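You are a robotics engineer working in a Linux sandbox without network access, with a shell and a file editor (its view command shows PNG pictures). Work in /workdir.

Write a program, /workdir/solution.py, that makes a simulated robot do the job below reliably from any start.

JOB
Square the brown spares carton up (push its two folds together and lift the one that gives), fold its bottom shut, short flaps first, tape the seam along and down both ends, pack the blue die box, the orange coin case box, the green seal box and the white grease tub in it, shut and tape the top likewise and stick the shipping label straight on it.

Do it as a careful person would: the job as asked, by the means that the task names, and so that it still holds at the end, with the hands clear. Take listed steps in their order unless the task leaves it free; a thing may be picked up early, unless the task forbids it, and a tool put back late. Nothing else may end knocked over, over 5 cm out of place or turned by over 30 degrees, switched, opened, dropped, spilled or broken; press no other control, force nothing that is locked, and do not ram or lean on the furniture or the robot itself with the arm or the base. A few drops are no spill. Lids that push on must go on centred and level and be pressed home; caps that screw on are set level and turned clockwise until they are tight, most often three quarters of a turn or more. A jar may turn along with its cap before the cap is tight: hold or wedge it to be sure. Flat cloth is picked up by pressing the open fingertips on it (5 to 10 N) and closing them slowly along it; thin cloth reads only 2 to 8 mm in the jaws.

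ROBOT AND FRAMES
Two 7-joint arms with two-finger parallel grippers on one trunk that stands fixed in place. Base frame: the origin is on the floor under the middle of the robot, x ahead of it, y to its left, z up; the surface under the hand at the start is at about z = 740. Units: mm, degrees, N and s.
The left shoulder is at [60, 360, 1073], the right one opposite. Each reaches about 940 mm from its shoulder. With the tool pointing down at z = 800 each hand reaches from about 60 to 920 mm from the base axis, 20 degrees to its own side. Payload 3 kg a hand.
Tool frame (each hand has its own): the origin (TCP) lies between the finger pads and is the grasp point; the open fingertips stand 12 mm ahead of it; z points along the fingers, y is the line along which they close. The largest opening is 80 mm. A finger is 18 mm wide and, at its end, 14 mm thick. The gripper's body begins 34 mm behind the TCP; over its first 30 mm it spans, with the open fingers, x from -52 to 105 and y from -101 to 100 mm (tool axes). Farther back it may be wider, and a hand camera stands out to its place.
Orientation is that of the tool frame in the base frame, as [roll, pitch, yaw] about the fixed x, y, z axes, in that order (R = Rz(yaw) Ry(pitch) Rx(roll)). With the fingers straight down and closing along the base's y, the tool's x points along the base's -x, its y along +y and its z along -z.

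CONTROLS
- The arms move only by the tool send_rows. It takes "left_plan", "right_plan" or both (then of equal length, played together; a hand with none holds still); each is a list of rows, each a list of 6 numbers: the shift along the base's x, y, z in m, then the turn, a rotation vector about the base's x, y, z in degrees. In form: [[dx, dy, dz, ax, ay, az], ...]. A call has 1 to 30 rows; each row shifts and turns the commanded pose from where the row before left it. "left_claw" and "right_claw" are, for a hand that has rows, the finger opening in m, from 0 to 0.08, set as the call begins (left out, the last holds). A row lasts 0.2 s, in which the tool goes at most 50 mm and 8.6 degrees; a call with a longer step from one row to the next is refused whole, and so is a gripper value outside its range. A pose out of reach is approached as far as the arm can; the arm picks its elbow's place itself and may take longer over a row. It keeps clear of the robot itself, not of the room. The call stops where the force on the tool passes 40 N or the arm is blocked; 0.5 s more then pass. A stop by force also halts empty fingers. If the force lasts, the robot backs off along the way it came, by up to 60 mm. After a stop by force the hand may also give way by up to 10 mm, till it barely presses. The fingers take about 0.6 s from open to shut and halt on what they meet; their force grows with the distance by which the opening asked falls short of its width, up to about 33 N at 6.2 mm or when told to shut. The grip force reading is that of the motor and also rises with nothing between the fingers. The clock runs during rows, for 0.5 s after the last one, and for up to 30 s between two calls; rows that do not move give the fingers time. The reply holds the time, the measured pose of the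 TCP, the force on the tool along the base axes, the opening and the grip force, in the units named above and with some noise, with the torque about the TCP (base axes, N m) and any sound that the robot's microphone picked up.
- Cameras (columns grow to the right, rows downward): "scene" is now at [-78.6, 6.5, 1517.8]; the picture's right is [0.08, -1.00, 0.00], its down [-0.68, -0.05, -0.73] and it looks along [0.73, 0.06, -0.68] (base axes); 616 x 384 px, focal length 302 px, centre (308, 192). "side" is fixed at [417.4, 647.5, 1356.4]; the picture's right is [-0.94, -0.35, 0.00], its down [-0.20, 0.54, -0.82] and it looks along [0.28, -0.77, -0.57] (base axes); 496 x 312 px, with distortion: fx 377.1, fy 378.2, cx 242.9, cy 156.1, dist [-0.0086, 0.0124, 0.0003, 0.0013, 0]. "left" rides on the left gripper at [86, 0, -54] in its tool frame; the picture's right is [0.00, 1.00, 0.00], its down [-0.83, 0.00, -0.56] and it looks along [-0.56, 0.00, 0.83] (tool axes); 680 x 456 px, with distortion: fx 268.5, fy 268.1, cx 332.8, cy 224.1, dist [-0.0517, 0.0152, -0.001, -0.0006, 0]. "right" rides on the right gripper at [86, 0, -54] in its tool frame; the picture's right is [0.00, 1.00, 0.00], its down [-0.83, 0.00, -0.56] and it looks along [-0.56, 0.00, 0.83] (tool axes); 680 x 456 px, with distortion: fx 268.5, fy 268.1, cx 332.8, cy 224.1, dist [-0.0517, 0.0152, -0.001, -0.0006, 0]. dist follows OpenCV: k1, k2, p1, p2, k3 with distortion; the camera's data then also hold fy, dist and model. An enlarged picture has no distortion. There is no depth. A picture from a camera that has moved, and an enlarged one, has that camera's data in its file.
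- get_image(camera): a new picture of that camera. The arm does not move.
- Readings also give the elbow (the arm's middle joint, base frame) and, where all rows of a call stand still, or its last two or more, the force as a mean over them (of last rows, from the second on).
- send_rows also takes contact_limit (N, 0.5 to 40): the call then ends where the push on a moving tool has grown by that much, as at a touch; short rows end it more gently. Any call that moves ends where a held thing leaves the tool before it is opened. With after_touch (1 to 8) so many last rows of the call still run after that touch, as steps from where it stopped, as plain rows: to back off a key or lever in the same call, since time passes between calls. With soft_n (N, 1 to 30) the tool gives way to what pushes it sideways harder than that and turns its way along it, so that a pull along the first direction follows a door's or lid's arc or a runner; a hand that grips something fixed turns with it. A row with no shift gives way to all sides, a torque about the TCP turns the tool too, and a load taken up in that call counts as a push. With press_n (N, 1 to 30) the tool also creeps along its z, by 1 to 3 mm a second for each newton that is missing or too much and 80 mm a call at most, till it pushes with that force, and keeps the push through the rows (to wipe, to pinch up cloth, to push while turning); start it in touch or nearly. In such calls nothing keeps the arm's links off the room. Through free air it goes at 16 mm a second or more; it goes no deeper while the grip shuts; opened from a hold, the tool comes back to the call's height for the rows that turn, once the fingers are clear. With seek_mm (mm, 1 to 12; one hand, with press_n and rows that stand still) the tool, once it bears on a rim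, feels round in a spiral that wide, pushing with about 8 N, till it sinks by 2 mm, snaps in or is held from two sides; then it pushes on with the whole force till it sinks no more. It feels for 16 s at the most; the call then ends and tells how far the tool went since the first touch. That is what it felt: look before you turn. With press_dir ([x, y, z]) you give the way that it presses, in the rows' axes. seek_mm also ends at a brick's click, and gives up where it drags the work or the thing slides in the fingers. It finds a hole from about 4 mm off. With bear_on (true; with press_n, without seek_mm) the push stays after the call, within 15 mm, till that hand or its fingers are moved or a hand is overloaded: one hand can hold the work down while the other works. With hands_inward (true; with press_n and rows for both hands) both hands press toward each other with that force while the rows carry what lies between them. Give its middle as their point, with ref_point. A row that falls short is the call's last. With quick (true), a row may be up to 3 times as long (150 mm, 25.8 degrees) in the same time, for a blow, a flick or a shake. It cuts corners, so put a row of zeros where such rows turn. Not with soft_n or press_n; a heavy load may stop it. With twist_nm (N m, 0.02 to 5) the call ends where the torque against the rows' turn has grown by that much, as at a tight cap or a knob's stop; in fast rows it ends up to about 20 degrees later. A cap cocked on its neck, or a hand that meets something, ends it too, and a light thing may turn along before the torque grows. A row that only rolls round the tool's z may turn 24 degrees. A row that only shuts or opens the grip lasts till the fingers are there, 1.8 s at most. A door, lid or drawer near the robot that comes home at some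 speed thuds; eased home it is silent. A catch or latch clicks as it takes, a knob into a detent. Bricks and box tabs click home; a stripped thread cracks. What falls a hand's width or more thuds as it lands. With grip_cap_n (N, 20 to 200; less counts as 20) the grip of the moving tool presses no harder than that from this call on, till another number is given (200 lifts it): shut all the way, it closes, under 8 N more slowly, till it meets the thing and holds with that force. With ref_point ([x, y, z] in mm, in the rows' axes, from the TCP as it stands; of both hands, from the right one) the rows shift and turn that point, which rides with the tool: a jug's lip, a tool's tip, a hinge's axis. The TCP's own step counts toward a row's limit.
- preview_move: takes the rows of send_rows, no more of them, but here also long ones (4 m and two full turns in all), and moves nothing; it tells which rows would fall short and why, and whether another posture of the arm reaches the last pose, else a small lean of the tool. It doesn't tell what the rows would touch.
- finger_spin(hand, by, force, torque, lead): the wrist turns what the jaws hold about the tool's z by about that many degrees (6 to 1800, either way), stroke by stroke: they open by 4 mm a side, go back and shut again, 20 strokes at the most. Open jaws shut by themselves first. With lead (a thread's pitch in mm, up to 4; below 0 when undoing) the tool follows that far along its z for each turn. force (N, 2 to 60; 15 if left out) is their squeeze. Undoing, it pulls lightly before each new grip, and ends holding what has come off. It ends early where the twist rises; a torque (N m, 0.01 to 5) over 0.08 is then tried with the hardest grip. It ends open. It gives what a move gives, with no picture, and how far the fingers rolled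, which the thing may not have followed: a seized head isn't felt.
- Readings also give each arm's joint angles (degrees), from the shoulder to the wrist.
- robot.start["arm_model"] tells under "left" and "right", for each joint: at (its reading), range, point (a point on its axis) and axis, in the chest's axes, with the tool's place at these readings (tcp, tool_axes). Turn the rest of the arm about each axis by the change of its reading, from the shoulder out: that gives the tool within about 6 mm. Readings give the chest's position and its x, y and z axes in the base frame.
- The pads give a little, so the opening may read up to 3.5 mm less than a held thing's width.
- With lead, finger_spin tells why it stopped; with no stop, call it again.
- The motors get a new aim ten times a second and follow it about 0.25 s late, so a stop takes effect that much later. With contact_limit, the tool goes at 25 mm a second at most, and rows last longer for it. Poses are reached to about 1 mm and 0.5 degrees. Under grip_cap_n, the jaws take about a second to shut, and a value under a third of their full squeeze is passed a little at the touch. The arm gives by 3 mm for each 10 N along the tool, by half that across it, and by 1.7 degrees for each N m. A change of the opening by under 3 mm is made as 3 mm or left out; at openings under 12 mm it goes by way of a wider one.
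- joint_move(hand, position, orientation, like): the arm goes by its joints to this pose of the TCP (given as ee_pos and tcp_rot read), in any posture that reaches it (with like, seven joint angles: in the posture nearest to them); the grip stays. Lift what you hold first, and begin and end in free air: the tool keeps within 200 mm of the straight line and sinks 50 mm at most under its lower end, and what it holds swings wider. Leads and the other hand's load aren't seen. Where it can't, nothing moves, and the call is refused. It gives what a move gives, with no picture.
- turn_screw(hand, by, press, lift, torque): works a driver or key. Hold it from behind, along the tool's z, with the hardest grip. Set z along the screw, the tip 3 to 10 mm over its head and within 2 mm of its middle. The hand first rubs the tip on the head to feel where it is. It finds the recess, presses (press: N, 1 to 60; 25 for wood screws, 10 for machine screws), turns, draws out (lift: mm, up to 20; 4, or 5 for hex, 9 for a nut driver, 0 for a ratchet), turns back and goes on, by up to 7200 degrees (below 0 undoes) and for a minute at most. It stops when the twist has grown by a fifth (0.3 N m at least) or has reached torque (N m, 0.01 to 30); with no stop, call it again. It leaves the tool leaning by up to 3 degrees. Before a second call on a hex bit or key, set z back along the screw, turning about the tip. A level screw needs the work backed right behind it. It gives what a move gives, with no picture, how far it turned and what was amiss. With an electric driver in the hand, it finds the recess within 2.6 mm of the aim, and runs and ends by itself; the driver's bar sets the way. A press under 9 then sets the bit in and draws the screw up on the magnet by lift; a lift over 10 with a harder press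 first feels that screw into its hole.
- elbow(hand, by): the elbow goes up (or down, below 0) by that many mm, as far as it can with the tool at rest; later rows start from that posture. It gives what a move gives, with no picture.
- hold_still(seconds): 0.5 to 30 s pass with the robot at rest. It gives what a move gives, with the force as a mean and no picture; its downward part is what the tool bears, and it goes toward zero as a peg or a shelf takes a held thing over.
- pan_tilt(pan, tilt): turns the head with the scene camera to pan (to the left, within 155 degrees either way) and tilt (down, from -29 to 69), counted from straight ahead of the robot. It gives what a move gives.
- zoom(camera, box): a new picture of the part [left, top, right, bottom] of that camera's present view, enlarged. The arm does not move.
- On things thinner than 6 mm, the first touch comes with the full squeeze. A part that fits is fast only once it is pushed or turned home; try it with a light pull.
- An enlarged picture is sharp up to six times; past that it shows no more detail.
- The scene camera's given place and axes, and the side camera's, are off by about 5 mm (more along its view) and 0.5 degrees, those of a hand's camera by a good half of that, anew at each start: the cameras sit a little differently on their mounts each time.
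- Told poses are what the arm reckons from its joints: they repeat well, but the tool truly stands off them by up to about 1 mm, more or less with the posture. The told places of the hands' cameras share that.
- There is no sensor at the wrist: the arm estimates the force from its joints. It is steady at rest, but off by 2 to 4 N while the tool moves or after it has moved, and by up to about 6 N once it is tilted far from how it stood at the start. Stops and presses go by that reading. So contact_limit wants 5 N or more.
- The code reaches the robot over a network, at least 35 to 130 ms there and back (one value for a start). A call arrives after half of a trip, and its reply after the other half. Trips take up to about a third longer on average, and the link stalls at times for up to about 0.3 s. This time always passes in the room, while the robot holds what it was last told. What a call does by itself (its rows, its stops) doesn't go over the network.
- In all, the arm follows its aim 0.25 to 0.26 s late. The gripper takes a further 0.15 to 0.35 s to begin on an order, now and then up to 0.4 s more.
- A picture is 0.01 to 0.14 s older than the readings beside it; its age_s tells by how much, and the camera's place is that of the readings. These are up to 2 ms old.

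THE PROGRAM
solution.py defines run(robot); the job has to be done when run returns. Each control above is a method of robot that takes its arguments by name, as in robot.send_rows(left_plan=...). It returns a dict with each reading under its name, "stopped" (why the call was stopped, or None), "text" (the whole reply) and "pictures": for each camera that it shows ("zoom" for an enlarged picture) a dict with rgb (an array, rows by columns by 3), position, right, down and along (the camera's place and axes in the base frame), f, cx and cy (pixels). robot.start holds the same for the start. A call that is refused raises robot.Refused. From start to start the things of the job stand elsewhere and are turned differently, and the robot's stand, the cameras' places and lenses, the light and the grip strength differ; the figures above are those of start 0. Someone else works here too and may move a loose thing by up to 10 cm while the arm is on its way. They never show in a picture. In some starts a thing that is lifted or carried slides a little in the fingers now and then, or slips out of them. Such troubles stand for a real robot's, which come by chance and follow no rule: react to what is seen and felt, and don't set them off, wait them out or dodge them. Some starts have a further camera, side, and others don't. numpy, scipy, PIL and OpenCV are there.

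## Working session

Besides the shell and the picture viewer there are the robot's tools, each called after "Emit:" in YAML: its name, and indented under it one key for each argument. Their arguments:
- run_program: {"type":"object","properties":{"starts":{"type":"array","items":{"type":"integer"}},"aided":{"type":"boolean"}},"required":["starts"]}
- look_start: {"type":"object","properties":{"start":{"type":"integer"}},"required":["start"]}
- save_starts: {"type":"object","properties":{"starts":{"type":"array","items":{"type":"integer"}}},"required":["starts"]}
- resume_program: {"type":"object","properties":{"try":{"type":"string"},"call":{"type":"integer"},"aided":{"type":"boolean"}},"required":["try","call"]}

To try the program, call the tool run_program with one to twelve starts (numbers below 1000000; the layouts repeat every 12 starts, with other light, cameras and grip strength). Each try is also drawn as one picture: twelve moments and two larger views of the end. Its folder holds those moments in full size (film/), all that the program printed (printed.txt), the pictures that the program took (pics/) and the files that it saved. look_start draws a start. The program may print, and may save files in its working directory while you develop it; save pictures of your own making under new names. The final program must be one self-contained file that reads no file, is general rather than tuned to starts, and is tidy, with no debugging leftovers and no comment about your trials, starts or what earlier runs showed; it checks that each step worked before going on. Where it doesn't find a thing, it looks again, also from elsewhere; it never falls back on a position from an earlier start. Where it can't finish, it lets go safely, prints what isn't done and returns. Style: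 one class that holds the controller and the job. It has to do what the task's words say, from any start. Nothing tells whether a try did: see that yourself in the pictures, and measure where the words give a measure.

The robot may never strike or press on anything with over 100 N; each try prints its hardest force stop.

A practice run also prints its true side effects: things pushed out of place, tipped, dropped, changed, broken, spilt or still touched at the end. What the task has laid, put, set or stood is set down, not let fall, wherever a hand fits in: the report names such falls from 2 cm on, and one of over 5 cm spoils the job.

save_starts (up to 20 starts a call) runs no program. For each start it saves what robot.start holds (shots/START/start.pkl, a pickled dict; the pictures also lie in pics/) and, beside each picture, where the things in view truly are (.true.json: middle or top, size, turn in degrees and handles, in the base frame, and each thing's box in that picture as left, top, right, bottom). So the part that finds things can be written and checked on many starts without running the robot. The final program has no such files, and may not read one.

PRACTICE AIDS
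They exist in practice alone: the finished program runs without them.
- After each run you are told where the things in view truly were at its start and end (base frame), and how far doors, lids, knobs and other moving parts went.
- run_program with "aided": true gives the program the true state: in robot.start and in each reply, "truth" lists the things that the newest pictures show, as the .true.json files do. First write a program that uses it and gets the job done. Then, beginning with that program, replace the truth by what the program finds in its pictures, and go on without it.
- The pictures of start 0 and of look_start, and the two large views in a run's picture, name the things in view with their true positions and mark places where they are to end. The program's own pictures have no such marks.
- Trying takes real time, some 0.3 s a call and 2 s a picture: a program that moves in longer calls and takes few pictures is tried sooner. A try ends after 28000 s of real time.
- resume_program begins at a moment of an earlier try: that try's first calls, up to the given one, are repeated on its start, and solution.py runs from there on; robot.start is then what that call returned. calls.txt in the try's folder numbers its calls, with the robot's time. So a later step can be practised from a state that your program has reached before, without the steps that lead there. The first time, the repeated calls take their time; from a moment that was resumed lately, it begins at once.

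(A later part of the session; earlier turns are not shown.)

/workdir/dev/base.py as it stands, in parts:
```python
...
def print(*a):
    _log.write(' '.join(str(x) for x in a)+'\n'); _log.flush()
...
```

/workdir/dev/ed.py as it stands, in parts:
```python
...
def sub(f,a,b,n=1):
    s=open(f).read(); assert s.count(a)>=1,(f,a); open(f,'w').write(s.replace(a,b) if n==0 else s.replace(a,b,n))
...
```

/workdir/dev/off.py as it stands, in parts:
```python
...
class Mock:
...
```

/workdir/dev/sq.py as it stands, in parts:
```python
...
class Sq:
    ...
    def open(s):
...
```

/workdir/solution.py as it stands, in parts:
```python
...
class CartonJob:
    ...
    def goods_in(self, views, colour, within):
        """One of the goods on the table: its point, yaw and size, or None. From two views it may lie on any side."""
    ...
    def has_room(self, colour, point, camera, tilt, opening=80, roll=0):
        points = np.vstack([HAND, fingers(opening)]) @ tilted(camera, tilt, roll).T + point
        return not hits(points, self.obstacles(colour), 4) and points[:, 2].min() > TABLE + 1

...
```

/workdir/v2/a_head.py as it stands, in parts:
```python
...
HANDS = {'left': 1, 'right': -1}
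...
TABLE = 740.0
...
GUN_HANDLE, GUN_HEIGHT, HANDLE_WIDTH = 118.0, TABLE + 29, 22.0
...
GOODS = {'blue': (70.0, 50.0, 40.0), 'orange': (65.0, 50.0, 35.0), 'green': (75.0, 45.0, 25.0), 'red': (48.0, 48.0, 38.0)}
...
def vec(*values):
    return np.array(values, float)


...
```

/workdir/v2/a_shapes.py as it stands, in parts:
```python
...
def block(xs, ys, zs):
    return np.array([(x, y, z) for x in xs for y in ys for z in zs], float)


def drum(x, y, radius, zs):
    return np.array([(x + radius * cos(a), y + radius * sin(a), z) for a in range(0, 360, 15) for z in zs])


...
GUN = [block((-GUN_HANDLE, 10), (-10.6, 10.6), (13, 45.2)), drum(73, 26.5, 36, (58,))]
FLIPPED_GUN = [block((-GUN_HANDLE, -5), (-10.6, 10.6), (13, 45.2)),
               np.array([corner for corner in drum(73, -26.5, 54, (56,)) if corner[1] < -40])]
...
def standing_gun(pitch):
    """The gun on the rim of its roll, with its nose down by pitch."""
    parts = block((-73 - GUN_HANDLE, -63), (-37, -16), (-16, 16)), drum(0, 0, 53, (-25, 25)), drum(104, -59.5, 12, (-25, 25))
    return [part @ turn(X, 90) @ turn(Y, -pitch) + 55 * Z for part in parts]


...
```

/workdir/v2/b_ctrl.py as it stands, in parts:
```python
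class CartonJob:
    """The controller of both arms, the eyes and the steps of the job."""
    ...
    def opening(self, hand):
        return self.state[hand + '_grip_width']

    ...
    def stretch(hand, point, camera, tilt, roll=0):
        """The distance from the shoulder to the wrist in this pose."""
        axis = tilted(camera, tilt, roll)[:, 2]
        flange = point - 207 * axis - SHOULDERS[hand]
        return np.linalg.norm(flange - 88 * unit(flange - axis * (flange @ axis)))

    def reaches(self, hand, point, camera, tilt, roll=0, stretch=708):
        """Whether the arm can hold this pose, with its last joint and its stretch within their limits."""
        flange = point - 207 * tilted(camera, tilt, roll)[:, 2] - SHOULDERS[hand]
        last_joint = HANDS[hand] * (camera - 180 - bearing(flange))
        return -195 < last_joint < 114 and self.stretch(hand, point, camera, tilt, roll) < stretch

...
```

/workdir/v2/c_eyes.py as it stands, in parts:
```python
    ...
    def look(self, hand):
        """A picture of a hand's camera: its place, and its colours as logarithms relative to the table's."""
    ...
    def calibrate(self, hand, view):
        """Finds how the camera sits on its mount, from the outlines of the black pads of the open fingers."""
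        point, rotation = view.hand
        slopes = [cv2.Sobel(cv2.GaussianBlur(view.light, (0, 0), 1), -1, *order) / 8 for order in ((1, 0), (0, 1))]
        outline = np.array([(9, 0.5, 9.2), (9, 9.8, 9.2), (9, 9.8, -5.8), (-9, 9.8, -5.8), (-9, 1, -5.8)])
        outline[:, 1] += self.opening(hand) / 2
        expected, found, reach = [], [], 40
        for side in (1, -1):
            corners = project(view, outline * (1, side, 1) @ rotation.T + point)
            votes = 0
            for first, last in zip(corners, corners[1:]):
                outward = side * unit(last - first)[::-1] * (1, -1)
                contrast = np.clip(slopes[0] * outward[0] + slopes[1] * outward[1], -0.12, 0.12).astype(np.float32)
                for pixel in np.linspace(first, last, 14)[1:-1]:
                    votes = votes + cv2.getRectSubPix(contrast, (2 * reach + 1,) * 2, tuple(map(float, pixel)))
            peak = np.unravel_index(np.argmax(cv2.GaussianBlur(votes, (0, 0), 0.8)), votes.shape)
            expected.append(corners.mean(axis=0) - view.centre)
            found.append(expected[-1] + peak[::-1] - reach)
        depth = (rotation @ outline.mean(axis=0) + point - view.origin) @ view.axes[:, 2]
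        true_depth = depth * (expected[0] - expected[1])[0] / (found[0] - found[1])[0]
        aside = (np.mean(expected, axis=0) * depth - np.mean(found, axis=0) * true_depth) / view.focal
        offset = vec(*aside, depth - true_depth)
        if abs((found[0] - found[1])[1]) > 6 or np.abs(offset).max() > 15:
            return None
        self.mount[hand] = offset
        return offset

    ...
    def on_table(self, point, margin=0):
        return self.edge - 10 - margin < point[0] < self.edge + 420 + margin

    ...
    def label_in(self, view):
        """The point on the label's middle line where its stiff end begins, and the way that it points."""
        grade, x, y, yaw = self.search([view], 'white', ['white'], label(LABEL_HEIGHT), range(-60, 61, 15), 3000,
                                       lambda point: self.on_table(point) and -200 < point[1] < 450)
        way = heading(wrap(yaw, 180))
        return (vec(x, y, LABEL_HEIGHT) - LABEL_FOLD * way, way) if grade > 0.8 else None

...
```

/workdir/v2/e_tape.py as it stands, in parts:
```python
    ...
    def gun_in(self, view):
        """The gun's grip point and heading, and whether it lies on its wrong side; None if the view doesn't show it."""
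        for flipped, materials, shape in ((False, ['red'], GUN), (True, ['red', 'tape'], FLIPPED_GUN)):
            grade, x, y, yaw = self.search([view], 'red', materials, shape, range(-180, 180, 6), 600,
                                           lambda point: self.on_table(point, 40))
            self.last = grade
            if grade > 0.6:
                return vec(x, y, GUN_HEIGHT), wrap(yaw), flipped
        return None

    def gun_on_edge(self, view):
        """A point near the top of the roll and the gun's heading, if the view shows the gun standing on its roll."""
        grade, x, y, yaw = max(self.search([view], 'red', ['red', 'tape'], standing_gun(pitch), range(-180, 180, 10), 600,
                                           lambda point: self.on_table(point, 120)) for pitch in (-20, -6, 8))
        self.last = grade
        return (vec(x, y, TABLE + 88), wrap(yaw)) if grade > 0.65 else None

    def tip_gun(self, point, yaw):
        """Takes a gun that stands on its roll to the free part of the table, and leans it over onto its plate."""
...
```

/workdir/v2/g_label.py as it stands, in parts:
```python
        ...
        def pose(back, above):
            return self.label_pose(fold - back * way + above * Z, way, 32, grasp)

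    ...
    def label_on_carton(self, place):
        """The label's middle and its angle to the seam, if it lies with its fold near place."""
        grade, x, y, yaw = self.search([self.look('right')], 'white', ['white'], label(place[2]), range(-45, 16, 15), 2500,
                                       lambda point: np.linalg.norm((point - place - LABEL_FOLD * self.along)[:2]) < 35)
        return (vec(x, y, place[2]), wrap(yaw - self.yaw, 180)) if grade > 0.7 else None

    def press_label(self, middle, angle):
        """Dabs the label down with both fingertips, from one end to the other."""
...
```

```bash
cd /workdir/v2; sed -n 80,110p a_head.py; cat f_goods.py; cat truth.py
```

```text
def turn_vector(matrix):
    return Rotation.from_matrix(matrix).as_rotvec(degrees=True)


def frame(z, x):
    """The tool's rotation with its fingers along z and its camera towards x."""
    z = unit(z)
    x = unit(x - z * (x @ z))
    return np.column_stack([x, np.cross(z, x), z])


def tilted(camera, tilt, roll=0):
    """Fingers down, tilted towards the camera's side, which faces the heading camera, and rolled sideways."""
    return frame(heading(camera) * sin(tilt) - Z * cos(tilt), heading(camera)) @ turn(X, roll)


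def span(first, last, step):
    return np.linspace(first, last, int(np.ceil(abs(last - first) / step)) + 1)

    # ------------------------------------------------------------------ goods

    def goods_in(self, views, colour, within):
        """One of the goods on the table: its point, yaw and size, or None. From two views it may lie on any side."""
        length, width, height = GOODS[colour]
        if colour == 'red':
            sizes = [GOODS[colour]] * 3
            fits = [self.search(views, colour, [colour], LID, [0], 500, within)]
            if len(views) > 1 and fits[0][0] < 0.8:
                fits = [(0,)] + [self.search(views, colour, [colour, 'white'], tub, range(-180, 180, 20), 100, within, 16)
                                 for tub in TUBS]
        else:
            sizes = [(length, width, height), (length, height, width), (width, height, length)]
            fits = [self.search(views, colour, [colour, 'white'], box(size), range(-90, 90, 20), 300, within, 18)
                    for size in sizes[:1 if len(views) == 1 else 3]]
        index = np.argmax([grade + 0.02 * (index == 0) for index, (grade, *_) in enumerate(fits)])
        grade, *place = fits[index]
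        self.last = [f[0] for f in fits]
        if grade > (0.72 if len(views) == 1 else 0.5):
            return SimpleNamespace(point=at_height(place, TABLE), yaw=place[2], size=sizes[index], flat=index == 0,
                                   round=colour == 'red')
        return None

    def see_goods(self, colour, spots=None, hand='left'):
        """Finds one of the goods, near where it was last if it has been seen before."""
        last, views = self.goods.get(colour), []

        def within(point):
            near = np.linalg.norm((point - last.point)[:2]) < 130 * (len(views) + 0.2) if last else point[1] < 420
            return self.on_table(point) and near and point[1] > -300

        def finder(view):
            views.insert(0, view)
            upright = self.goods_in([view], colour, within) if last is None or last.flat else None
            return upright or (self.goods_in(views[:2], colour, within) if len(views) > 1 else None)

        if spots is None:
            above = vec(min(last.point[0] - 30, 690), last.point[1], TABLE + 230)
            spots = [None, above + vec(0, 60 * HANDS[hand], 0), above + vec(-40, -60 * HANDS[hand], 20), above + vec(-60, 90, 80)]
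        self.goods[colour] = self.find(NAMES[colour], hand, spots, finder)
        return self.goods[colour]

    def obstacles(self, but=None):
        """The feeder, the leaflet, the carton and the other goods, as blocks on the table."""
        fold, way = self.label
        things = [SimpleNamespace(point=at_height(fold + 34 * way, TABLE), yaw=bearing(way), size=(146, 122, 76)),
                  SimpleNamespace(point=vec(self.edge + 520, -180, TABLE), yaw=0, size=(200, 600, 270))]
        if self.carton_block:
            offset, size = self.carton_block
            things.append(SimpleNamespace(point=self.mid + offset * self.along, yaw=self.yaw, size=size))
        return things + [thing for colour, thing in self.goods.items() if colour != but]

    def has_room(self, colour, point, camera, tilt, opening=80, roll=0):
        points = np.vstack([HAND, fingers(opening)]) @ tilted(camera, tilt, roll).T + point
        return not hits(points, self.obstacles(colour), 4) and points[:, 2].min() > TABLE + 1

    def make_way(self, hand):
        """Draws the other hand aside, unless it is there already."""
        other, = set(HANDS) - {hand}
        if HANDS[other] * self.aim[other][0][1] < 380:
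            self.rise(other, TABLE + 200)
            self.swing(other, vec(600, 460 * HANDS[other], TABLE + 300), 180)

    def hover(self, hand, colour, plan):
        """Goes above the pose that plan makes of one of the goods, till a new look leaves that pose unchanged."""
        pose = plan(self.goods[colour])
        for _ in range(4):
            if pose is None:
                break
            old_pose, old = pose, self.goods[colour]
            self.make_way(hand)
            self.rise(hand, TABLE + 150)
            self.swing(hand, at_height(pose.point, max(pose.point[2] + 85, TABLE + 150)), pose.camera, pose.tilt, pose.roll, claw=80)
            self.go(hand, (pose.point + 85 * Z, None), rest=1)
            new = self.see_goods(colour, hand=hand)
            turned = 0 if new.round else wrap(new.yaw - old.yaw, 180)
            if np.linalg.norm(new.point - old.point) < 4 and abs(turned) < 4 and new.size == old.size:
                pose.point, pose.camera = pose.point + new.point - old.point, pose.camera + turned
            else:
                pose = plan(new)
            if pose and np.linalg.norm(pose.point - old_pose.point) < 25 and abs(pose.camera - old_pose.camera) < 25:
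                self.swing(hand, pose.point + 85 * Z, pose.camera, pose.tilt, pose.roll)
                return pose
        return None

    def pick(self, hand, colour, plan):
        """Takes one of the goods by the grasp that plan makes of it, and returns that grasp.

        Returns None, with the hand empty and raised, if there is no grasp or it has failed.
        """
        grasp = self.hover(hand, colour, plan)
        if grasp is None:
            return None
        self.go(hand, (grasp.point + 42 * Z, None, 20), claw=grasp.opening)
        self.go(hand, (grasp.point, None, 5), contact_limit=12, rest=1)
        slack = 14 if self.goods[colour].round else 5
        if np.linalg.norm(self.pose(hand)[0] - grasp.point) < 6 and abs(self.grip(hand, 0, grip_cap_n=200) - grasp.width) < slack:
            self.load, self.dropped = (hand, colour), False
            return grasp
        self.grip(hand, 80)
        self.rise(hand, TABLE + 150)
        self.see_goods(colour, hand=hand)
        return None

    def rise(self, hand, z):
        point = self.aim[hand][0]
        return point[2] >= z or self.go(hand, (point + min(20, z - point[2]) * Z, None, 10), (at_height(point, z), None))

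    def lower(self, hand, point):
        """Lowers what the hand holds till it rests; returns False if it has met something well above point."""
        for limit in (7, 11):
            slow = at_height(point, min(point[2] + 16, self.aim[hand][0][2]))
            self.go(hand, (slow, None, 5), (point - 4 * Z, None, 3), contact_limit=limit, rest=1)
            if self.dropped or self.pose(hand)[0][2] < point[2] + 12:
                return True
        return False

    def release(self, hand):
        self.grip(hand, min(80, max(self.opening(hand) + 15, 52)))
        self.load = None

    def leave(self, hand, colour, height):
        """Lets go of one of the goods and raises the hand to height. A tub that clings to a pad is set down and wiped off."""
        place, rotation = self.pose(hand)
        self.release(hand)
        for _ in range(3):
            self.go(hand, (at_height(place, height), None, 13), rest=2)
            if not self.goods[colour].round:
                return
            view = self.look(hand)
            between = cloud((-18, 12), (-20, 20), (-16, -16)) @ rotation.T + view.hand[0]
            if np.mean(sample(view, evidence(view, colour), between) > 0) < 0.5:
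                return
            self.go(hand, (place + 16 * Z, None, 13), *[(place - 9 * Z + aside * rotation[:, 1], None, 2) for aside in (0, 6, -6, 0)])
        raise RuntimeError(f'the {NAMES[colour]} clings to the fingers')

    def lost(self, hand, colour):
        """Whether what the hand held has slipped out; if so, it is taken to lie below the hand."""
        if self.opening(hand) > 20 and not self.dropped:
            return False
        print(f'The {NAMES[colour]} has slipped out of the hand.')
        self.load, self.dropped = None, False
        self.goods[colour].point, self.goods[colour].flat = at_height(self.pose(hand)[0], TABLE), False
        self.grip(hand, 80)
        return True

    def wish(self, hand, colour):
        """Where the left hand parks one of the goods, and where the right hand passes it on."""
        return vec(self.edge + 85, PARKING[colour] if hand == 'left' else 90, TABLE)

    def free_places(self, colour, wish):
        """Places on the bare table with room for one of the goods, nearest to wish first."""
        bare = evidence(self.overview, 'table')
        others = self.obstacles(colour)
        places = block(self.edge + vec(85, 60, 120, 150, 175), np.arange(60, 620, 10), (TABLE,))
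        for place in sorted(places, key=lambda p: np.linalg.norm((p - wish) * (1.5, 1, 0))):
            area = cloud((-42, 42), (-38, 38), (1, 1)) + place
            clutter = place[1] > 380 and np.mean(sample(self.overview, bare, area) < 0) > 0.3
            if (wish[1] < PARKING_FROM or place[1] >= PARKING_FROM) and not clutter and not hits(area, others, 0):
                yield place

    def parking_grasp(self, hand, colour, thing, wish):
        """The easiest way for a hand to take one of the goods and to put it near wish, lying and turned for packing."""
        length, width, height = thing.size
        tip_over = 60 * (height > LYING)
        square = WORK_YAW - 90 if not PACKING[colour][0] else WORK_YAW
        if thing.round:
            grips = [(0, camera, width, 0) for camera in range(-60, 405, 15)]
        else:
            grips = [(abs(skew) + 25 * (side % 2), thing.yaw + 90 * side + skew, thing.size[1 - side % 2], square + 90 * side)
                     for side in range(-3, 7) for skew in (0, -18, 18) if side % 2 == 0 or length < 72 and not skew]
        options = [(cost + 1.2 * tilt + 0.15 * abs(camera - 190), camera, tilt, across, ending)
                   for cost, camera, across, ending in grips for tilt in (0, 15, 30, 45) if tilt - tip_over > -35]
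        places = None
        for _, camera, tilt, across, ending in sorted(options):
            point = thing.point + max(height - 16, 17.5 + 3 * (tilt > 0)) * Z
            opening = min(80, across + 28)
            if not (self.reaches(hand, point, camera, tilt) and self.has_room(colour, point, camera, tilt, opening)):
                continue
            places = places or list(itertools.islice(self.free_places(colour, wish), 60))[::4]
            endings = [camera, 180, 90, 0, 360] if thing.round else sorted(ending + 180 * np.arange(-4, 4), key=lambda e: abs(e - camera))
            for place, end in itertools.product(places, endings):
                goal, lean = at_height(place, point[2] - tip_over / 4), tilt - tip_over
                if self.reaches(hand, goal, end, lean) and self.has_room(colour, goal, end, lean, min(80, across + 14)):
                    return SimpleNamespace(point=point, camera=camera, tilt=tilt, roll=0, width=across, opening=opening,
                                           goal=goal, end=end, lean=lean)
        return None

    def touch_for(self, hand, colour, spots, stretch=708):
        """The easiest posture in which the shut fingertips have reach and room to press on all the spots, or None."""
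        for camera, tilt, roll in TOUCH_POSTURES:
            tips = block((-9, 9), (-14, 14), (12,)) @ tilted(camera, tilt, roll).T
            points = spots - tips[tips[:, 2] < tips[:, 2].min() + 0.1].mean(axis=0)
            if all(self.reaches(hand, p, camera, tilt, roll, stretch) and self.has_room(colour, p, camera, tilt, 0, roll) for p in points):
                return SimpleNamespace(point=points[0], camera=camera, tilt=tilt, roll=roll, way=points)
        return None

    def sliding_touch(self, hand, colour, thing):
        """A way to slide one of the goods under the shut fingertips to where it can be gripped."""
        length, width, height = thing.size
        others = self.obstacles(colour)
        outline = drum(0, 0, 24, (1,)) if thing.round else cloud((-length / 2, length / 2), (-width / 2, width / 2), (1, 1))
        outline = outline @ turn(Z, thing.yaw).T + thing.point
        directions = 180, 155, 205, 168, 192, 130, 230, 105, 255, 270, 90
        for (near_end, stretch), distance, direction in itertools.product(((False, 708), (True, 717)), (70, 100, 45, 150), directions):
            offset = distance * heading(direction)
            moved = SimpleNamespace(**{**vars(thing), 'point': thing.point + offset})
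            if (moved.point[0] < self.edge + 50 or any(hits(outline + offset * share, others, -2) for share in (0.4, 0.7))
                    or hits(outline + offset, others, 3)
                    or not any(self.parking_grasp(other, colour, moved, self.wish(other, colour)) for other in HANDS)):
                continue
            spot = -5 * heading(direction)
            if near_end:
                inset = np.multiply(thing.size, 0.5) - 11
                spot = turn(Z, thing.yaw) @ (inset * heading(direction - thing.yaw))
            touch = self.touch_for(hand, colour, thing.point + spot + (height - 3) * Z + np.outer((0, 0.5, 1), offset), stretch)
            if touch:
                touch.offset = offset
                return touch
        return None

    def slide_goods(self, hand, colour):
        """Draws one of the goods out of a tight spot; returns False if this hand has no way to."""
        if self.sliding_touch(hand, colour, self.goods[colour]) is None:
            return False
        touch = self.hover(hand, colour, lambda thing: self.sliding_touch(hand, colour, thing))
        if touch:
            self.go(hand, (touch.point + 40 * Z, None, 20), (touch.point + 10 * Z, None, 10), claw=0)
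            if self.go(hand, (touch.point, None, 2), (touch.point + touch.offset, None, 6), rest=1):
                self.goods[colour].point = self.goods[colour].point + touch.offset
            self.rise(hand, TABLE + 150)
            self.grip(hand, 80)
            self.see_goods(colour, hand=hand)
        return True

    def carry_height(self, colour, grasp):
        """The least lift at which the hand and its load pass over everything on the way."""
        load = cloud((-45, 45), (-45, 45), (0, 0))
        for lift in (30, 58, 95):
            for share in np.linspace(0, 1, 14):
                point = grasp.point + (grasp.goal - grasp.point) * share + lift * Z
                camera = grasp.camera + (grasp.end - grasp.camera) * share
                points = np.vstack([HAND @ tilted(camera, grasp.tilt).T + point, load + at_height(point, TABLE + lift - 8)])
                if hits(points, self.obstacles(colour), 6):
                    break
            else:
                break
        return lift

    def shift_goods(self, hand, colour, wish):
        """Stands one of the goods near wish; returns False if this hand has no way to take it."""
        def plan(thing):
            return self.parking_grasp(hand, colour, thing, wish)

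        if plan(self.goods[colour]) is None:
            return False
        grasp = self.pick(hand, colour, plan)
        if grasp:
            lift = self.carry_height(colour, grasp) * Z
            if self.rise(hand, (grasp.point + lift)[2]) or not self.dropped:
                self.swing(hand, at_height(grasp.goal, grasp.point[2]) + lift, grasp.end, grasp.lean, step=35)
            if self.lost(hand, colour):
                self.go(hand, (self.aim[hand][0] + 30 * Z, None, 15), (at_height(self.aim[hand][0], TABLE + 150), None), rest=2)
            else:
                self.lower(hand, grasp.goal)
                self.leave(hand, colour, TABLE + 150)
                self.goods[colour].point = at_height(grasp.goal, TABLE)
            self.see_goods(colour, hand=hand)
        return True

    def clear_goods(self):
        """Stands the goods in a row on the left, out of the way of the hands that work on the carton."""
        def carry(hand, colour):
            return self.shift_goods(hand, colour, self.wish(hand, colour))

        for _ in range(18):
            waiting = sorted((colour for colour, thing in self.goods.items() if thing.point[1] < PARKING_FROM - 15),
                             key=lambda colour: -self.goods[colour].point[1])
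            if not waiting:
                return
            for means, hand in itertools.product((carry, self.slide_goods), HANDS):
                if any(means(hand, colour) for colour in waiting if hand == 'left' or self.goods[colour].point[1] < 60):
                    break
            else:
                raise RuntimeError('neither hand can take the ' + NAMES[waiting[0]])
        raise RuntimeError('the goods cannot be moved aside')

    def packing_grasp(self, colour, thing):
        """The grasp that packing needs, with the camera on the right, or None if the thing does not allow it."""
        long_side, tilt, _, off, depth, _ = PACKING[colour]
        ideal = 270 + WORK_YAW
        camera = ideal if thing.round else ideal + wrap(thing.yaw + 90 * long_side - ideal, 180)
        point = thing.point + (thing.size[2] - depth) * Z + off * heading(camera)
        ready = thing.size[2] < LYING and (thing.point - self.mid) @ self.across > 300
        if ready and self.reaches('left', point, camera, tilt) and self.has_room(colour, point, camera, tilt):
            return SimpleNamespace(point=point, camera=camera, tilt=tilt, roll=0, width=thing.size[0 if long_side else 1], opening=80)

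    def in_carton(self, colour):
        """Where one of the goods lies in the carton (along the seam, to the left of it), or None.

        Glare can wash a colour out, so there is a second look from another side.
        """
        z = FLOOR + self.packed_height.get(PACKING[colour][5], 0) + GOODS[colour][2]
        for ahead, aside in ((0, 25), (-45, 85)):
            spot = at_height(self.mid + ahead * self.along + aside * self.across, RIM_UPRIGHT + FLAP + 70)
            self.go('left', (spot, tilted(270 + self.yaw, PACKING[colour][1])), claw=80, rest=2)
            view = self.look('left')
            for point in blobs(view, evidence(view, colour), z, 250):
                u, v = (point - self.mid) @ self.along, (point - self.mid) @ self.across
                if abs(u) < LENGTH / 2 - 10 and abs(v) < WIDTH / 2:
                    return u, v
        return None

    def pack_one(self, colour):
        """Lays one of the goods in its place in the carton; returns whether it is in there.

        If its way down is blocked, it is put back on the table once, for another look at the carton. A thing that
        has been let go inside counts as packed even if its colour doesn't show, as that of an upturned tub doesn't.
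        """
        _, tilt, slot, off, depth, below = PACKING[colour]
        if self.packing_grasp(colour, self.goods[colour]) is None:
            moved = self.shift_goods('left', colour, vec(self.edge + 85, 400, TABLE)) or self.slide_goods('left', colour)
            self.need(moved, 'cannot take the ' + NAMES[colour])
            return False
        grasp = self.pick('left', colour, lambda thing: self.packing_grasp(colour, thing))
        if grasp is None:
            return False
        height = self.goods[colour].size[2]
        goal = at_height(self.mid + (slot - off) * self.across, FLOOR + self.packed_height.get(below, 0) + height - depth)
        level, rotation = RIM_UPRIGHT + FLAP + 30, tilted(270 + self.yaw, tilt)
        way = [(grasp.point + 65 * Z, self.aim['left'][1]), (at_height(self.mid + 230 * self.across, level), rotation),
               (at_height(goal, level), rotation)]
        self.go('left', (grasp.point + 20 * Z, None, 10), *way, step=35, rest=1)
        laid = not self.lost('left', colour)
        if laid:
            self.go('left', (at_height(goal, level - 35), None, 15))
            if not self.lower('left', goal) and colour not in self.blocked:
                self.blocked.add(colour)
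                self.go('left', (*way[2], 12), *way[1::-1], step=35, rest=1)
                laid = False
                if not self.lost('left', colour):
                    self.lower('left', grasp.point)
            self.leave('left', colour, level - 40)
        self.go('left', (at_height(self.aim['left'][0], level + 40), None))
        place = self.in_carton(colour) or ((0, slot) if laid else None)
        self.go('left', (at_height(self.mid + 355 * self.across, level + 40), None))
        if place is None:
            self.see_goods(colour)
            return False
        self.packed_height[colour] = height if np.hypot(place[0], place[1] - slot) < 35 else 0
        del self.goods[colour]
        return True

    def pack(self):
        """Packs the goods one by one, and measures the carton anew whenever one has not gone straight in."""
        for colour in PACKING:
            for _ in range(8):
                if self.pack_one(colour):
                    break
                self.see_standing(RIM_UPRIGHT, 0, min(self.flaps))
            else:
                raise RuntimeError(f'the {NAMES[colour]} does not get into the carton')
        self.see_standing(RIM_UPRIGHT, 0, min(self.flaps))

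GUN_GRIP=58
_log=open('log.txt','w')
def say(*a):
    _log.write(' '.join(str(x) for x in a)+'\n'); _log.flush()
np.set_printoptions(precision=1,suppress=True,linewidth=200)
KNOWN=('time:','chest','head pan','left joints allow','right joints allow','stops so far','heard')+tuple(h+k for h in('left_','right_') for k in('ee_pos','tcp_rot','ft_force','moment','grip_width','grasp_force','joint angles','elbow:','mean force'))
import sys
class Dev(CartonJob):
    loud=True
    def __init__(s,robot):
        s.T={}; s.n=0; s.cams={}; super().__init__(robot); s.take(robot.start)
    def take(s,d):
        for c,p in (d.get('pictures') or {}).items(): s.cams[c]=p
        for x in d.get('truth') or []: s.T[x['name'].replace('brown spares ','')]=dict(x,t=s.n)
    def call(s,name,**kw):
        s.n+=1; d=super().call(name,**kw); s.take(d)
        if name not in('get_image','zoom','preview_move'):
            odd=[l for l in d['text'].split('\n') if not l.startswith(KNOWN)]
            if (odd or d['stopped']) and 'as much as was asked' not in str(odd): say('   !!',s.n,str(odd or d['stopped'])[:200])
        return d
    def move(s,paths,**kw):
        k=len(s.heard); ok=super().move(paths,**kw)
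        if s.loud or not ok:
            f=sys._getframe(1)
            while f.f_code.co_name in('go','shift','grip'): f=f.f_back
            o=[]
            for h in paths:
                e=s.pose(h)[0]-s.aim[h][0]; o.append(f"{h[0]}{s.pose(h)[0].round().astype(int)}"+(f" e{e}" if np.abs(e).max()>2 else '')+(f" F{s.force(h).round().astype(int)}" if np.abs(s.force(h)).max()>3.5 else '')+f" w{s.opening(h):.0f}")
            say(f"#{s.n} {s.state['time']:.0f}s {f.f_code.co_name[:12]}",*o,s.heard[k:].replace('heard: ',''))
        return ok
    def q(s,*hs):
        for h in hs or HANDS: say('   q',h,np.round(s.state[h+'_joint angles']).astype(int))
    def pic(s,c='scene'): return s.call('get_image',camera=c)['pictures'][c]
    def peek(s,c,P,r):
        if c in HANDS:
            p,R=s.pose(c); A=R@np.column_stack([[0,1,0],[-.828,0,-.561],[-.561,0,.828]]); k=dict(position=p+R@vec(86,0,-54),right=A[:,0],down=A[:,1],along=A[:,2],f=268.5,cx=332.8,cy=224.1); W,H=680,456
        else:
            k=s.cams.get(c) or s.pic(c); H,W=k['rgb'].shape[:2]
        d=np.array(P,float)-k['position']; z=d@k['along']; u=k['cx']+k['f']*(d@k['right'])/z; v=k['cy']+k['f']*(d@k['down'])/z
        half=min(W/2,k['f']*r/z); hh=half*H/W; u=np.clip(u,half,W-half); v=np.clip(v,hh,H-hh)
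        return s.call('zoom',camera=c,box=[int(u-half),int(v-hh),int(u+half),int(v+hh)])
    def tell(s):
        t=s.T.get('carton',{}); say('   carton',t.get('centre'),'yaw',t.get('yaw'),'tilt',t.get('tilt'),t.get('t'),'|',' '.join(f"{''.join(w[0] for w in n.split()[1:])}={x['now']:.0f}"+('' if x['t']>=s.n-1 else '?') for n,x in sorted(s.T.items(),key=lambda kv:kv[0].split()[::-1]) if 'now' in x and abs(x['now'])>1.5 and n!='carton back wall'))
    NM={'blue':'blue die box','orange':'orange coin case box','green':'green seal box','red':'white grease tub'}
    def fresh(s,name):
        t=s.T.get(name); return t if t and t['t']>=s.n-1 else None
    def see_goods(s,colour,*a,**k):
        g=super().see_goods(colour,*a,**k); t=s.fresh(s.NM[colour])
        say('  see',colour,g.point[:2],'%.0f'%g.yaw,'' if g.flat else g.size,'g',*['%.2f'%x for x in s.last],*(['err',(g.point-t['centre'])[:2],'%.0f'%wrap(g.yaw-t['yaw'],180)*(colour!='red'),'tilt %s'%t['tilt'] if t['tilt'] else ''] if t else [])); return g
    def see_flat(s,*a):
        super().see_flat(*a); t=s.fresh('carton'); say('  flat',s.mid[:2],'%.1f'%s.yaw,*(['err',(s.mid-t['centre'])[:2],'%.1f'%wrap(s.yaw-t['yaw'],180)] if t else []))
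    def label_in(s,view):
        r=super().label_in(view); t=s.fresh('shipping label')
        if r and t: say('  label',r[0],'%.1f'%bearing(r[1]),'err',r[0]+19*r[1]-t['centre'],'%.1f'%wrap(bearing(r[1])-t['yaw']-90,180))
        return r
    def label_in_hand(s,g):
        r=super().label_in_hand(g); t=s.fresh('shipping label'); o=[]
        if t:
            p,R=s.pose('left'); w=heading(t['yaw']); n=R[:,1]; w=unit(w-Z*(w@n)/n[2]); w=w*np.sign(w@R[:,0]); k=np.degrees(np.arctan2(w@R[:,2],w@R[:,0])); o=['true %.1f'%k,turn(Y,k)@R.T@(vec(*t['centre'])-p)]
        say('  label in hand',np.array(g),'->',r and np.array(r),'g%.2f'%s.last,*o); return r
    def label_on_carton(s,*a):
        r=super().label_on_carton(*a); t=s.fresh('shipping label')
        if r: say('  label on: u %.0f v %.0f angle %.1f'%((r[0]-s.mid)@s.along,(r[0]-s.mid)@s.across,r[1]),t and (r[0]-t['centre'],wrap(t['yaw']+90-s.yaw,180),t['tilt'],t['foot_top_z']))
        return r
    def see_carton(s,views,shape,*a):
        r=super().see_carton(views,shape,*a); t=s.fresh('carton'); o=[]
        if t:
            f=at_height(t['centre'],TABLE); y=s.yaw+wrap(t['yaw']-s.yaw,180); d=s.mid-f
            o=['err u %.1f v %.1f yaw %.1f'%(d@heading(y),abs(d@heading(y+90))-76.7*(shape is not tube),s.yaw-y)]
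        say('  carton',s.mid[:2],'%.1f'%s.yaw,r and np.array(r),'grade %.2f'%s.last,*o)
        if t: s.tell()
        return r
    def see_gun(s,*a):
        p,y=super().see_gun(*a); t=s.fresh('red tape gun')
        say('  gun',p[:2],'%.1f'%y,'g%.2f'%s.last+' FLIPPED'*s.gun_flipped,*(['err',(p-GUN_GRIP*heading(t['yaw'])-t['handles'][0])[:2],'%.1f'%wrap(y-t['yaw'])] if t else [])); return p,y
    def handle_in_hand(j):
        r=super().handle_in_hand(); t=j.fresh('red tape gun'); o=[]
        if t:
            p,R=j.pose('right'); h=R.T@(vec(*t['handles'][0])-p); c=R.T@(vec(*t['centre'])-p); d=np.degrees(np.arctan2(c[2]-h[2],h[0]-c[0])); o=['true %.1f'%d,h-turn(Y,d)@vec(GUN_GRIP,0,0)]
        say('  in hand %.1f'%j.gun_droop,j.gun_shift,*o); return r
    def listen(s,k):
        n=s.heard.count('rip'); r=super().listen(k); say('  listen',k,n,r)
        if k=='near end': s.q('right')
        return r
    def tape_seen(s,*a):
        r=super().tape_seen(*a); say('  cover',r,np.round(np.array(s.last)*100).tolist()); return r
    def in_carton(s,c):
        r=super().in_carton(c); t=s.fresh(s.NM[c]); d=t and vec(*t['centre'])-s.mid
        say('  in carton',c,r and np.array(r),t and (vec(d@s.along,d@s.across),t['foot_top_z'],t['tilt'],round(wrap(t['yaw']-s.yaw,180)))); return r
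import pickle,base64,traceback
def work(robot,first=0,last=99,state=None,loud=True):
    j=Dev(robot); j.loud=loud
    if state: vars(j).update(pickle.loads(base64.b64decode(state)))
    if state and first<8 and first!=5: j.overview=j.look('left')
    try:
        for i,(name,step) in list(enumerate(j.steps()))[first:last+1]:
            pickle.dump({k:v for k,v in vars(j).items() if k not in('robot','state','overview','views','T','cams','loud')},open(f'cp{i}.pkl','wb'))
            say(f'== {i} {name} @{j.n} {j.state["time"]:.0f}s'); step()
        j.home(*HANDS); say('== done',j.state['time'])
    except Exception:
        say(traceback.format_exc()[-700:]); j.pic()
    return j
```

```bash
cd /workdir; cat > /tmp/e1.py <<'E'
exec(open('/workdir/dev/ed.py').read())
sub('c_eyes.py',"np.abs(offset).max() > 15:","np.abs(offset).max() > 24:")
sub('a_shapes.py','''    parts = block((-73 - GUN_HANDLE, -63), (-37, -16), (-16, 16)), drum(0, 0, 53, (-25, 25)), drum(104, -59.5, 12, (-25, 25))
''','''    parts = block((-73 - GUN_HANDLE, -63), (-37, -16), (-16, 16)), drum(0, 0, 53, (-25, 25))
''')
sub('e_tape.py','''        for flipped, materials, shape in ((False, ['red'], GUN), (True, ['red', 'tape'], FLIPPED_GUN)):''','''        for flipped, materials, shape, least in ((False, ['red'], GUN, 0.7), (True, ['red', 'tape'], FLIPPED_GUN, 0.6)):''')
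sub('e_tape.py','''            if grade > 0.6:
                return vec(x, y, GUN_HEIGHT)''','''            if grade > least:
                return vec(x, y, GUN_HEIGHT)''')
sub('e_tape.py','''if grade > 0.65 else None

    def tip_gun''','''if grade > 0.7 else None

    def tip_gun''')
E
cat dev/ed.py; cd v2; python3 /tmp/e1.py; cd ..; cat > /tmp/g114c.py <<'E'
exec(open('/workdir/dev/off.py').read())
j=CartonJob(Mock(0)); j.edge=550; j.label=vec(826,90,815),X; j.mid=vec(648,-110,TABLE); j.yaw=-14; j.carton_block=0,(228,158,103)
for point,yaw in ((vec(881,-251,828),128),(vec(879,-322,828),165),(vec(900,-250,828),100),(vec(900,-250,828),-100)):
  for roll in (0,12,-12,20,-20):
    print(point,yaw,roll,[(turned,tilt,round(j.stretch('right',point,yaw+turned,tilt,roll)),j.has_room(None,point,yaw+turned,tilt,80,roll)) for tilt in (0,12,-12,24,-24) for turned in (180,540,0,360) if j.reaches('right',point,yaw+turned,tilt,roll,716)])
E
python3 /tmp/g114c.py; cat /tmp/ca.py | head -30
```

```text
import os
os.chdir('/workdir/v2')
def sub(f,a,b,n=1):
    s=open(f).read(); assert s.count(a)>=1,(f,a); open(f,'w').write(s.replace(a,b) if n==0 else s.replace(a,b,n))
def between(f,a,b,new):
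    s=open(f).read(); i=s.index(a); j=s.index(b,i) if b else len(s); open(f,'w').write(s[:i]+new+s[j:])
[ 881. -251.  828.] 128 0 [(180, 24, 706, np.True_), (0, -24, 706, np.True_)]
[ 881. -251.  828.] 128 12 [(180, 0, 707, False), (180, 12, 689, np.True_), (180, 24, 675, np.True_)]
[ 881. -251.  828.] 128 -12 [(0, 0, 707, False), (0, -12, 689, np.True_), (0, -24, 675, np.True_)]
[ 881. -251.  828.] 128 20 [(180, 0, 688, np.True_), (180, 12, 672, np.True_), (180, -12, 707, False), (180, 24, 660, np.True_)]
[ 881. -251.  828.] 128 -20 [(0, 0, 688, np.True_), (0, 12, 707, False), (0, -12, 672, np.True_), (0, -24, 660, np.True_)]
[ 879. -322.  828.] 165 0 [(180, 12, 695, False), (0, -12, 695, np.True_), (180, 24, 665, np.True_), (0, -24, 665, np.True_)]
[ 879. -322.  828.] 165 12 [(180, 12, 686, False), (0, -12, 709, np.True_), (180, 24, 657, np.True_), (0, -24, 678, np.True_)]
[ 879. -322.  828.] 165 -12 [(180, 12, 709, False), (0, -12, 686, np.True_), (180, 24, 678, False), (0, -24, 657, np.True_)]
[ 879. -322.  828.] 165 20 [(180, 0, 716, False), (180, 12, 682, False), (180, 24, 655, np.True_), (0, -24, 690, np.True_)]
[ 879. -322.  828.] 165 -20 [(0, 0, 716, np.True_), (0, -12, 682, np.True_), (180, 24, 690, False), (0, -24, 655, np.True_)]
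[ 900. -250.  828.] 100 0 []
[ 900. -250.  828.] 100 12 []
[ 900. -250.  828.] 100 -12 []
[ 900. -250.  828.] 100 20 [(180, 0, 698, False), (180, 12, 698, False), (180, -12, 701, False), (180, 24, 700, False), (180, -24, 706, False)]
[ 900. -250.  828.] 100 -20 [(0, 0, 698, False), (0, 12, 701, False), (0, -12, 698, False), (0, 24, 706, False), (0, -24, 700, False)]
[ 900. -250.  828.] -100 0 []
[ 900. -250.  828.] -100 12 [(360, -12, 712, False), (360, -24, 705, False)]
[ 900. -250.  828.] -100 -12 [(180, 12, 712, False), (180, 24, 705, False)]
[ 900. -250.  828.] -100 20 [(360, 0, 701, False), (360, 12, 713, False), (360, -12, 692, False), (360, -24, 686, False)]
[ 900. -250.  828.] -100 -20 [(180, 0, 701, False), (180, 12, 692, False), (180, -12, 713, False), (180, 24, 686, False)]
exec(open('/workdir/dev/off.py').read())
j=CartonJob(Mock(0)); d='/workdir/runs/095_start116'
fs=[f for f in sorted(glob.glob(d+'/pics/*.png')) if ('left' in f or 'right' in f)]
ims=[]
for f in fs:
    h='left' if 'left' in f else 'right'; j.mount[h]=np.zeros(3)
    v=view_from(j,f,80); old=j.opening; j.opening=lambda h:80; print(f[-14:],j.calibrate(h,v),v.rgb.mean(),j.table_tone[h]); del j.opening
    ims.append(v.rgb.astype(np.uint8))
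sheet(ims[-4:],2,0.8)
```

Emit:
save_starts:
  starts: [116]

```text
shots/116: start.pkl, pics/000_scene.true.json, pics/000_right.true.json, pics/000_left.true.json, pics/000_side.true.json
```

```bash
cd /workdir; cat runs/095_start116/calls.txt runs/095_start116/printed.txt; ls runs/095_start116/pics; ls shots | tr '\n' ' '
```

```text
1 2.0 s send_rows
2 2.1 s get_image
3 3.9 s send_rows
4 4.0 s get_image
5 6.1 s send_rows
6 6.2 s get_image
7 8.1 s send_rows
8 8.2 s get_image
9 10.4 s send_rows
Stopped because cannot find the pads of the fingers. Not done: look round; move the goods aside; square the carton up; stand the carton up; fold the bottom shut; tape the bottom; turn the carton upright; pack the goods; fold the top shut; tape the top; stick the label on
000_left.json
000_left.png
000_right.json
000_right.png
000_scene.json
000_scene.png
000_side.json
000_side.png
002_left.json
002_left.png
004_left.json
004_left.png
007_left.json
007_left.png
009_left.json
009_left.png
0 1 10 11 116 2 3 4 5 6 7 8 9 
```

```bash
cd /workdir; cat > /tmp/ca2.py <<'E'
exec(open('/workdir/dev/off.py').read())
np.set_printoptions(precision=2)
for k in [116]+list(range(12)):
    m=Mock(k); j=CartonJob(m); o=[]
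    for h in HANDS:
        c=m.start['pictures'][h]; p,R=j.pose(h); A=np.column_stack([c['right'],c['down'],c['along']])
        v=j.look(h); o+=[h,R.T@(c['position']-p),round(j.opening(h),1),round(c['f'],1),j.calibrate(h,v)]
    print(k,*o)
E
python3 /tmp/ca2.py; cat runs/095_start116/pics/002_left.json
```

```text
116 left [ 82.89   1.06 -49.66] 79.9 268.5 [ -0.9    1.33 -20.19] right [ 86.6  -0.3 -53.5] 79.9 268.5 [ 1.56  1.81 -1.04]
0 left [ 87.1   -0.31 -53.7 ] 80.0 268.5 [-1.42 -1.1  -2.1 ] right [ 86.    0.1 -53.6] 80.0 268.5 [0.64 0.7  5.71]
1 left [ 86.2  -1.2 -53.5] 79.9 268.5 [2.03 2.37 1.99] right [ 86.31   0.39 -53.45] 79.9 268.5 [ 1.79  3.45 -3.52]
2 left [ 86.11  -1.3  -53.45] 80.1 268.5 [ 4.07 -1.05 -5.35] right [ 86.2   0.3 -53.2] 80.1 268.5 [-3.08 -1.38 -6.1 ]
3 left [ 85.81  -1.   -53.55] 79.9 268.5 [-1.2  -5.73  6.29] right [ 86.31   0.16 -53.65] 79.9 268.5 [ 2.49  0.08 -3.53]
4 left [ 84.99   0.85 -53.45] 80.1 268.5 [ 0.71 -2.09 -2.04] right [ 86.3   0.  -53.4] 80.1 268.5 [-2.17  0.83  2.31]
5 left [ 85.6  -1.  -53.8] 79.9 268.5 [ 3.44 -0.98 -0.68] right [ 86.2    0.06 -53.6 ] 79.9 268.5 [ 0.18  1.48 -3.17]
6 left [ 84.9   -0.15 -53.7 ] 80.1 268.5 [-1.37  0.58 -0.68] right [ 86.3  -0.1 -53.6] 80.1 268.5 [-1.29  0.95 -7.74]
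7 left [ 85.4  -0.6 -53.6] 80.1 268.5 [ -2.38   1.06 -13.04] right [ 86.4   0.1 -53.5] 80.1 268.5 [ 3.61 -2.57 -4.26]
8 left [ 86.2  -1.1 -53.7] 80.0 268.5 [-2.01  3.45  1.34] right [ 86.1   -0.09 -53.8 ] 80.0 268.5 [-0.74 -2.41 -7.35]
9 left [ 87.3  -0.6 -53.5] 80.1 268.5 [ 0.16  2.16 -3.19] right [ 85.7  -0.1 -53.6] 80.1 268.5 [-1.79 -4.14 -4.22]
10 left [ 85.29   1.09 -53.55] 80.0 268.5 [ 1.78 -0.41  2.92] right [ 86.4   0.1 -53.3] 80.0 268.5 [-2.39 -0.51  7.18]
11 left [ 85.2   -0.24 -53.6 ] 80.0 268.5 [-1.12 -0.07  4.76] right [ 86.7   0.  -53.7] 80.0 268.5 [ 0.18 -1.27 -5.43]
{"position": [567.5, 171.6, 1109.4], "right": [-0.0002, 1.0, 0.0008], "down": [0.827, -0.0003, 0.5621], "along": [0.5621, 0.0007, -0.827], "f": 268.5, "cx": 332.8, "cy": 224.1, "fy": 268.1, "dist": [-0.0517, 0.0152, -0.001, -0.0006, 0], "model": "radial", "age_s": 0.038}
```

```bash
cd /workdir; cat > /tmp/ca3.py <<'E'
exec(open('/workdir/dev/off.py').read())
np.set_printoptions(precision=1)
m=Mock(116); j=CartonJob(m); j.edge=560; print(list(m.T))
NM={'blue':'blue die box','orange':'orange coin case box','green':'green seal box','red':'white grease tub'}
for cal in (0,1):
    if cal: print(j.calibrate('left',j.look('left')))
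    v=j.look('left'); r=j.label_in(v); t=m.T['shipping label']
    print('label',r and r[0]+19*r[1]-t['centre'])
    for c in GOODS:
        g=j.goods_in([v],c,lambda p:j.on_table(p) and -300<p[1]<420); print(c,g and (g.point-m.T[NM[c]]['centre'])[:2],j.last)
E
python3 /tmp/ca3.py
```

```text
['brown spares carton', 'blue die box', 'brown spares carton inside', 'orange coin case box', 'green seal box', 'white grease tub', 'shipping label', 'brown spares carton back bottom flap', 'brown spares carton back wall', 'brown spares carton right bottom flap', 'brown spares carton right wall', 'brown spares carton front bottom flap', 'brown spares carton left bottom flap', 'brown spares carton left wall', 'brown spares carton back top flap', 'brown spares carton right top flap']
label [-11.9   1.3   0. ]
blue [-3.3  9.2] [np.float32(0.90003455)]
orange [-4.2 -0.7] [np.float32(0.90882075)]
green [-4.9  3.6] [np.float32(0.9489185)]
red None [0]
[ -0.9   1.3 -20.2]
label [ 4.2 -1.8  0. ]
blue [ 2.  -5.1] [np.float32(0.9722836)]
orange [1.1 0. ] [np.float32(0.98909956)]
green [ 1.7 -2.9] [np.float32(0.9903875)]
red None [0]
```

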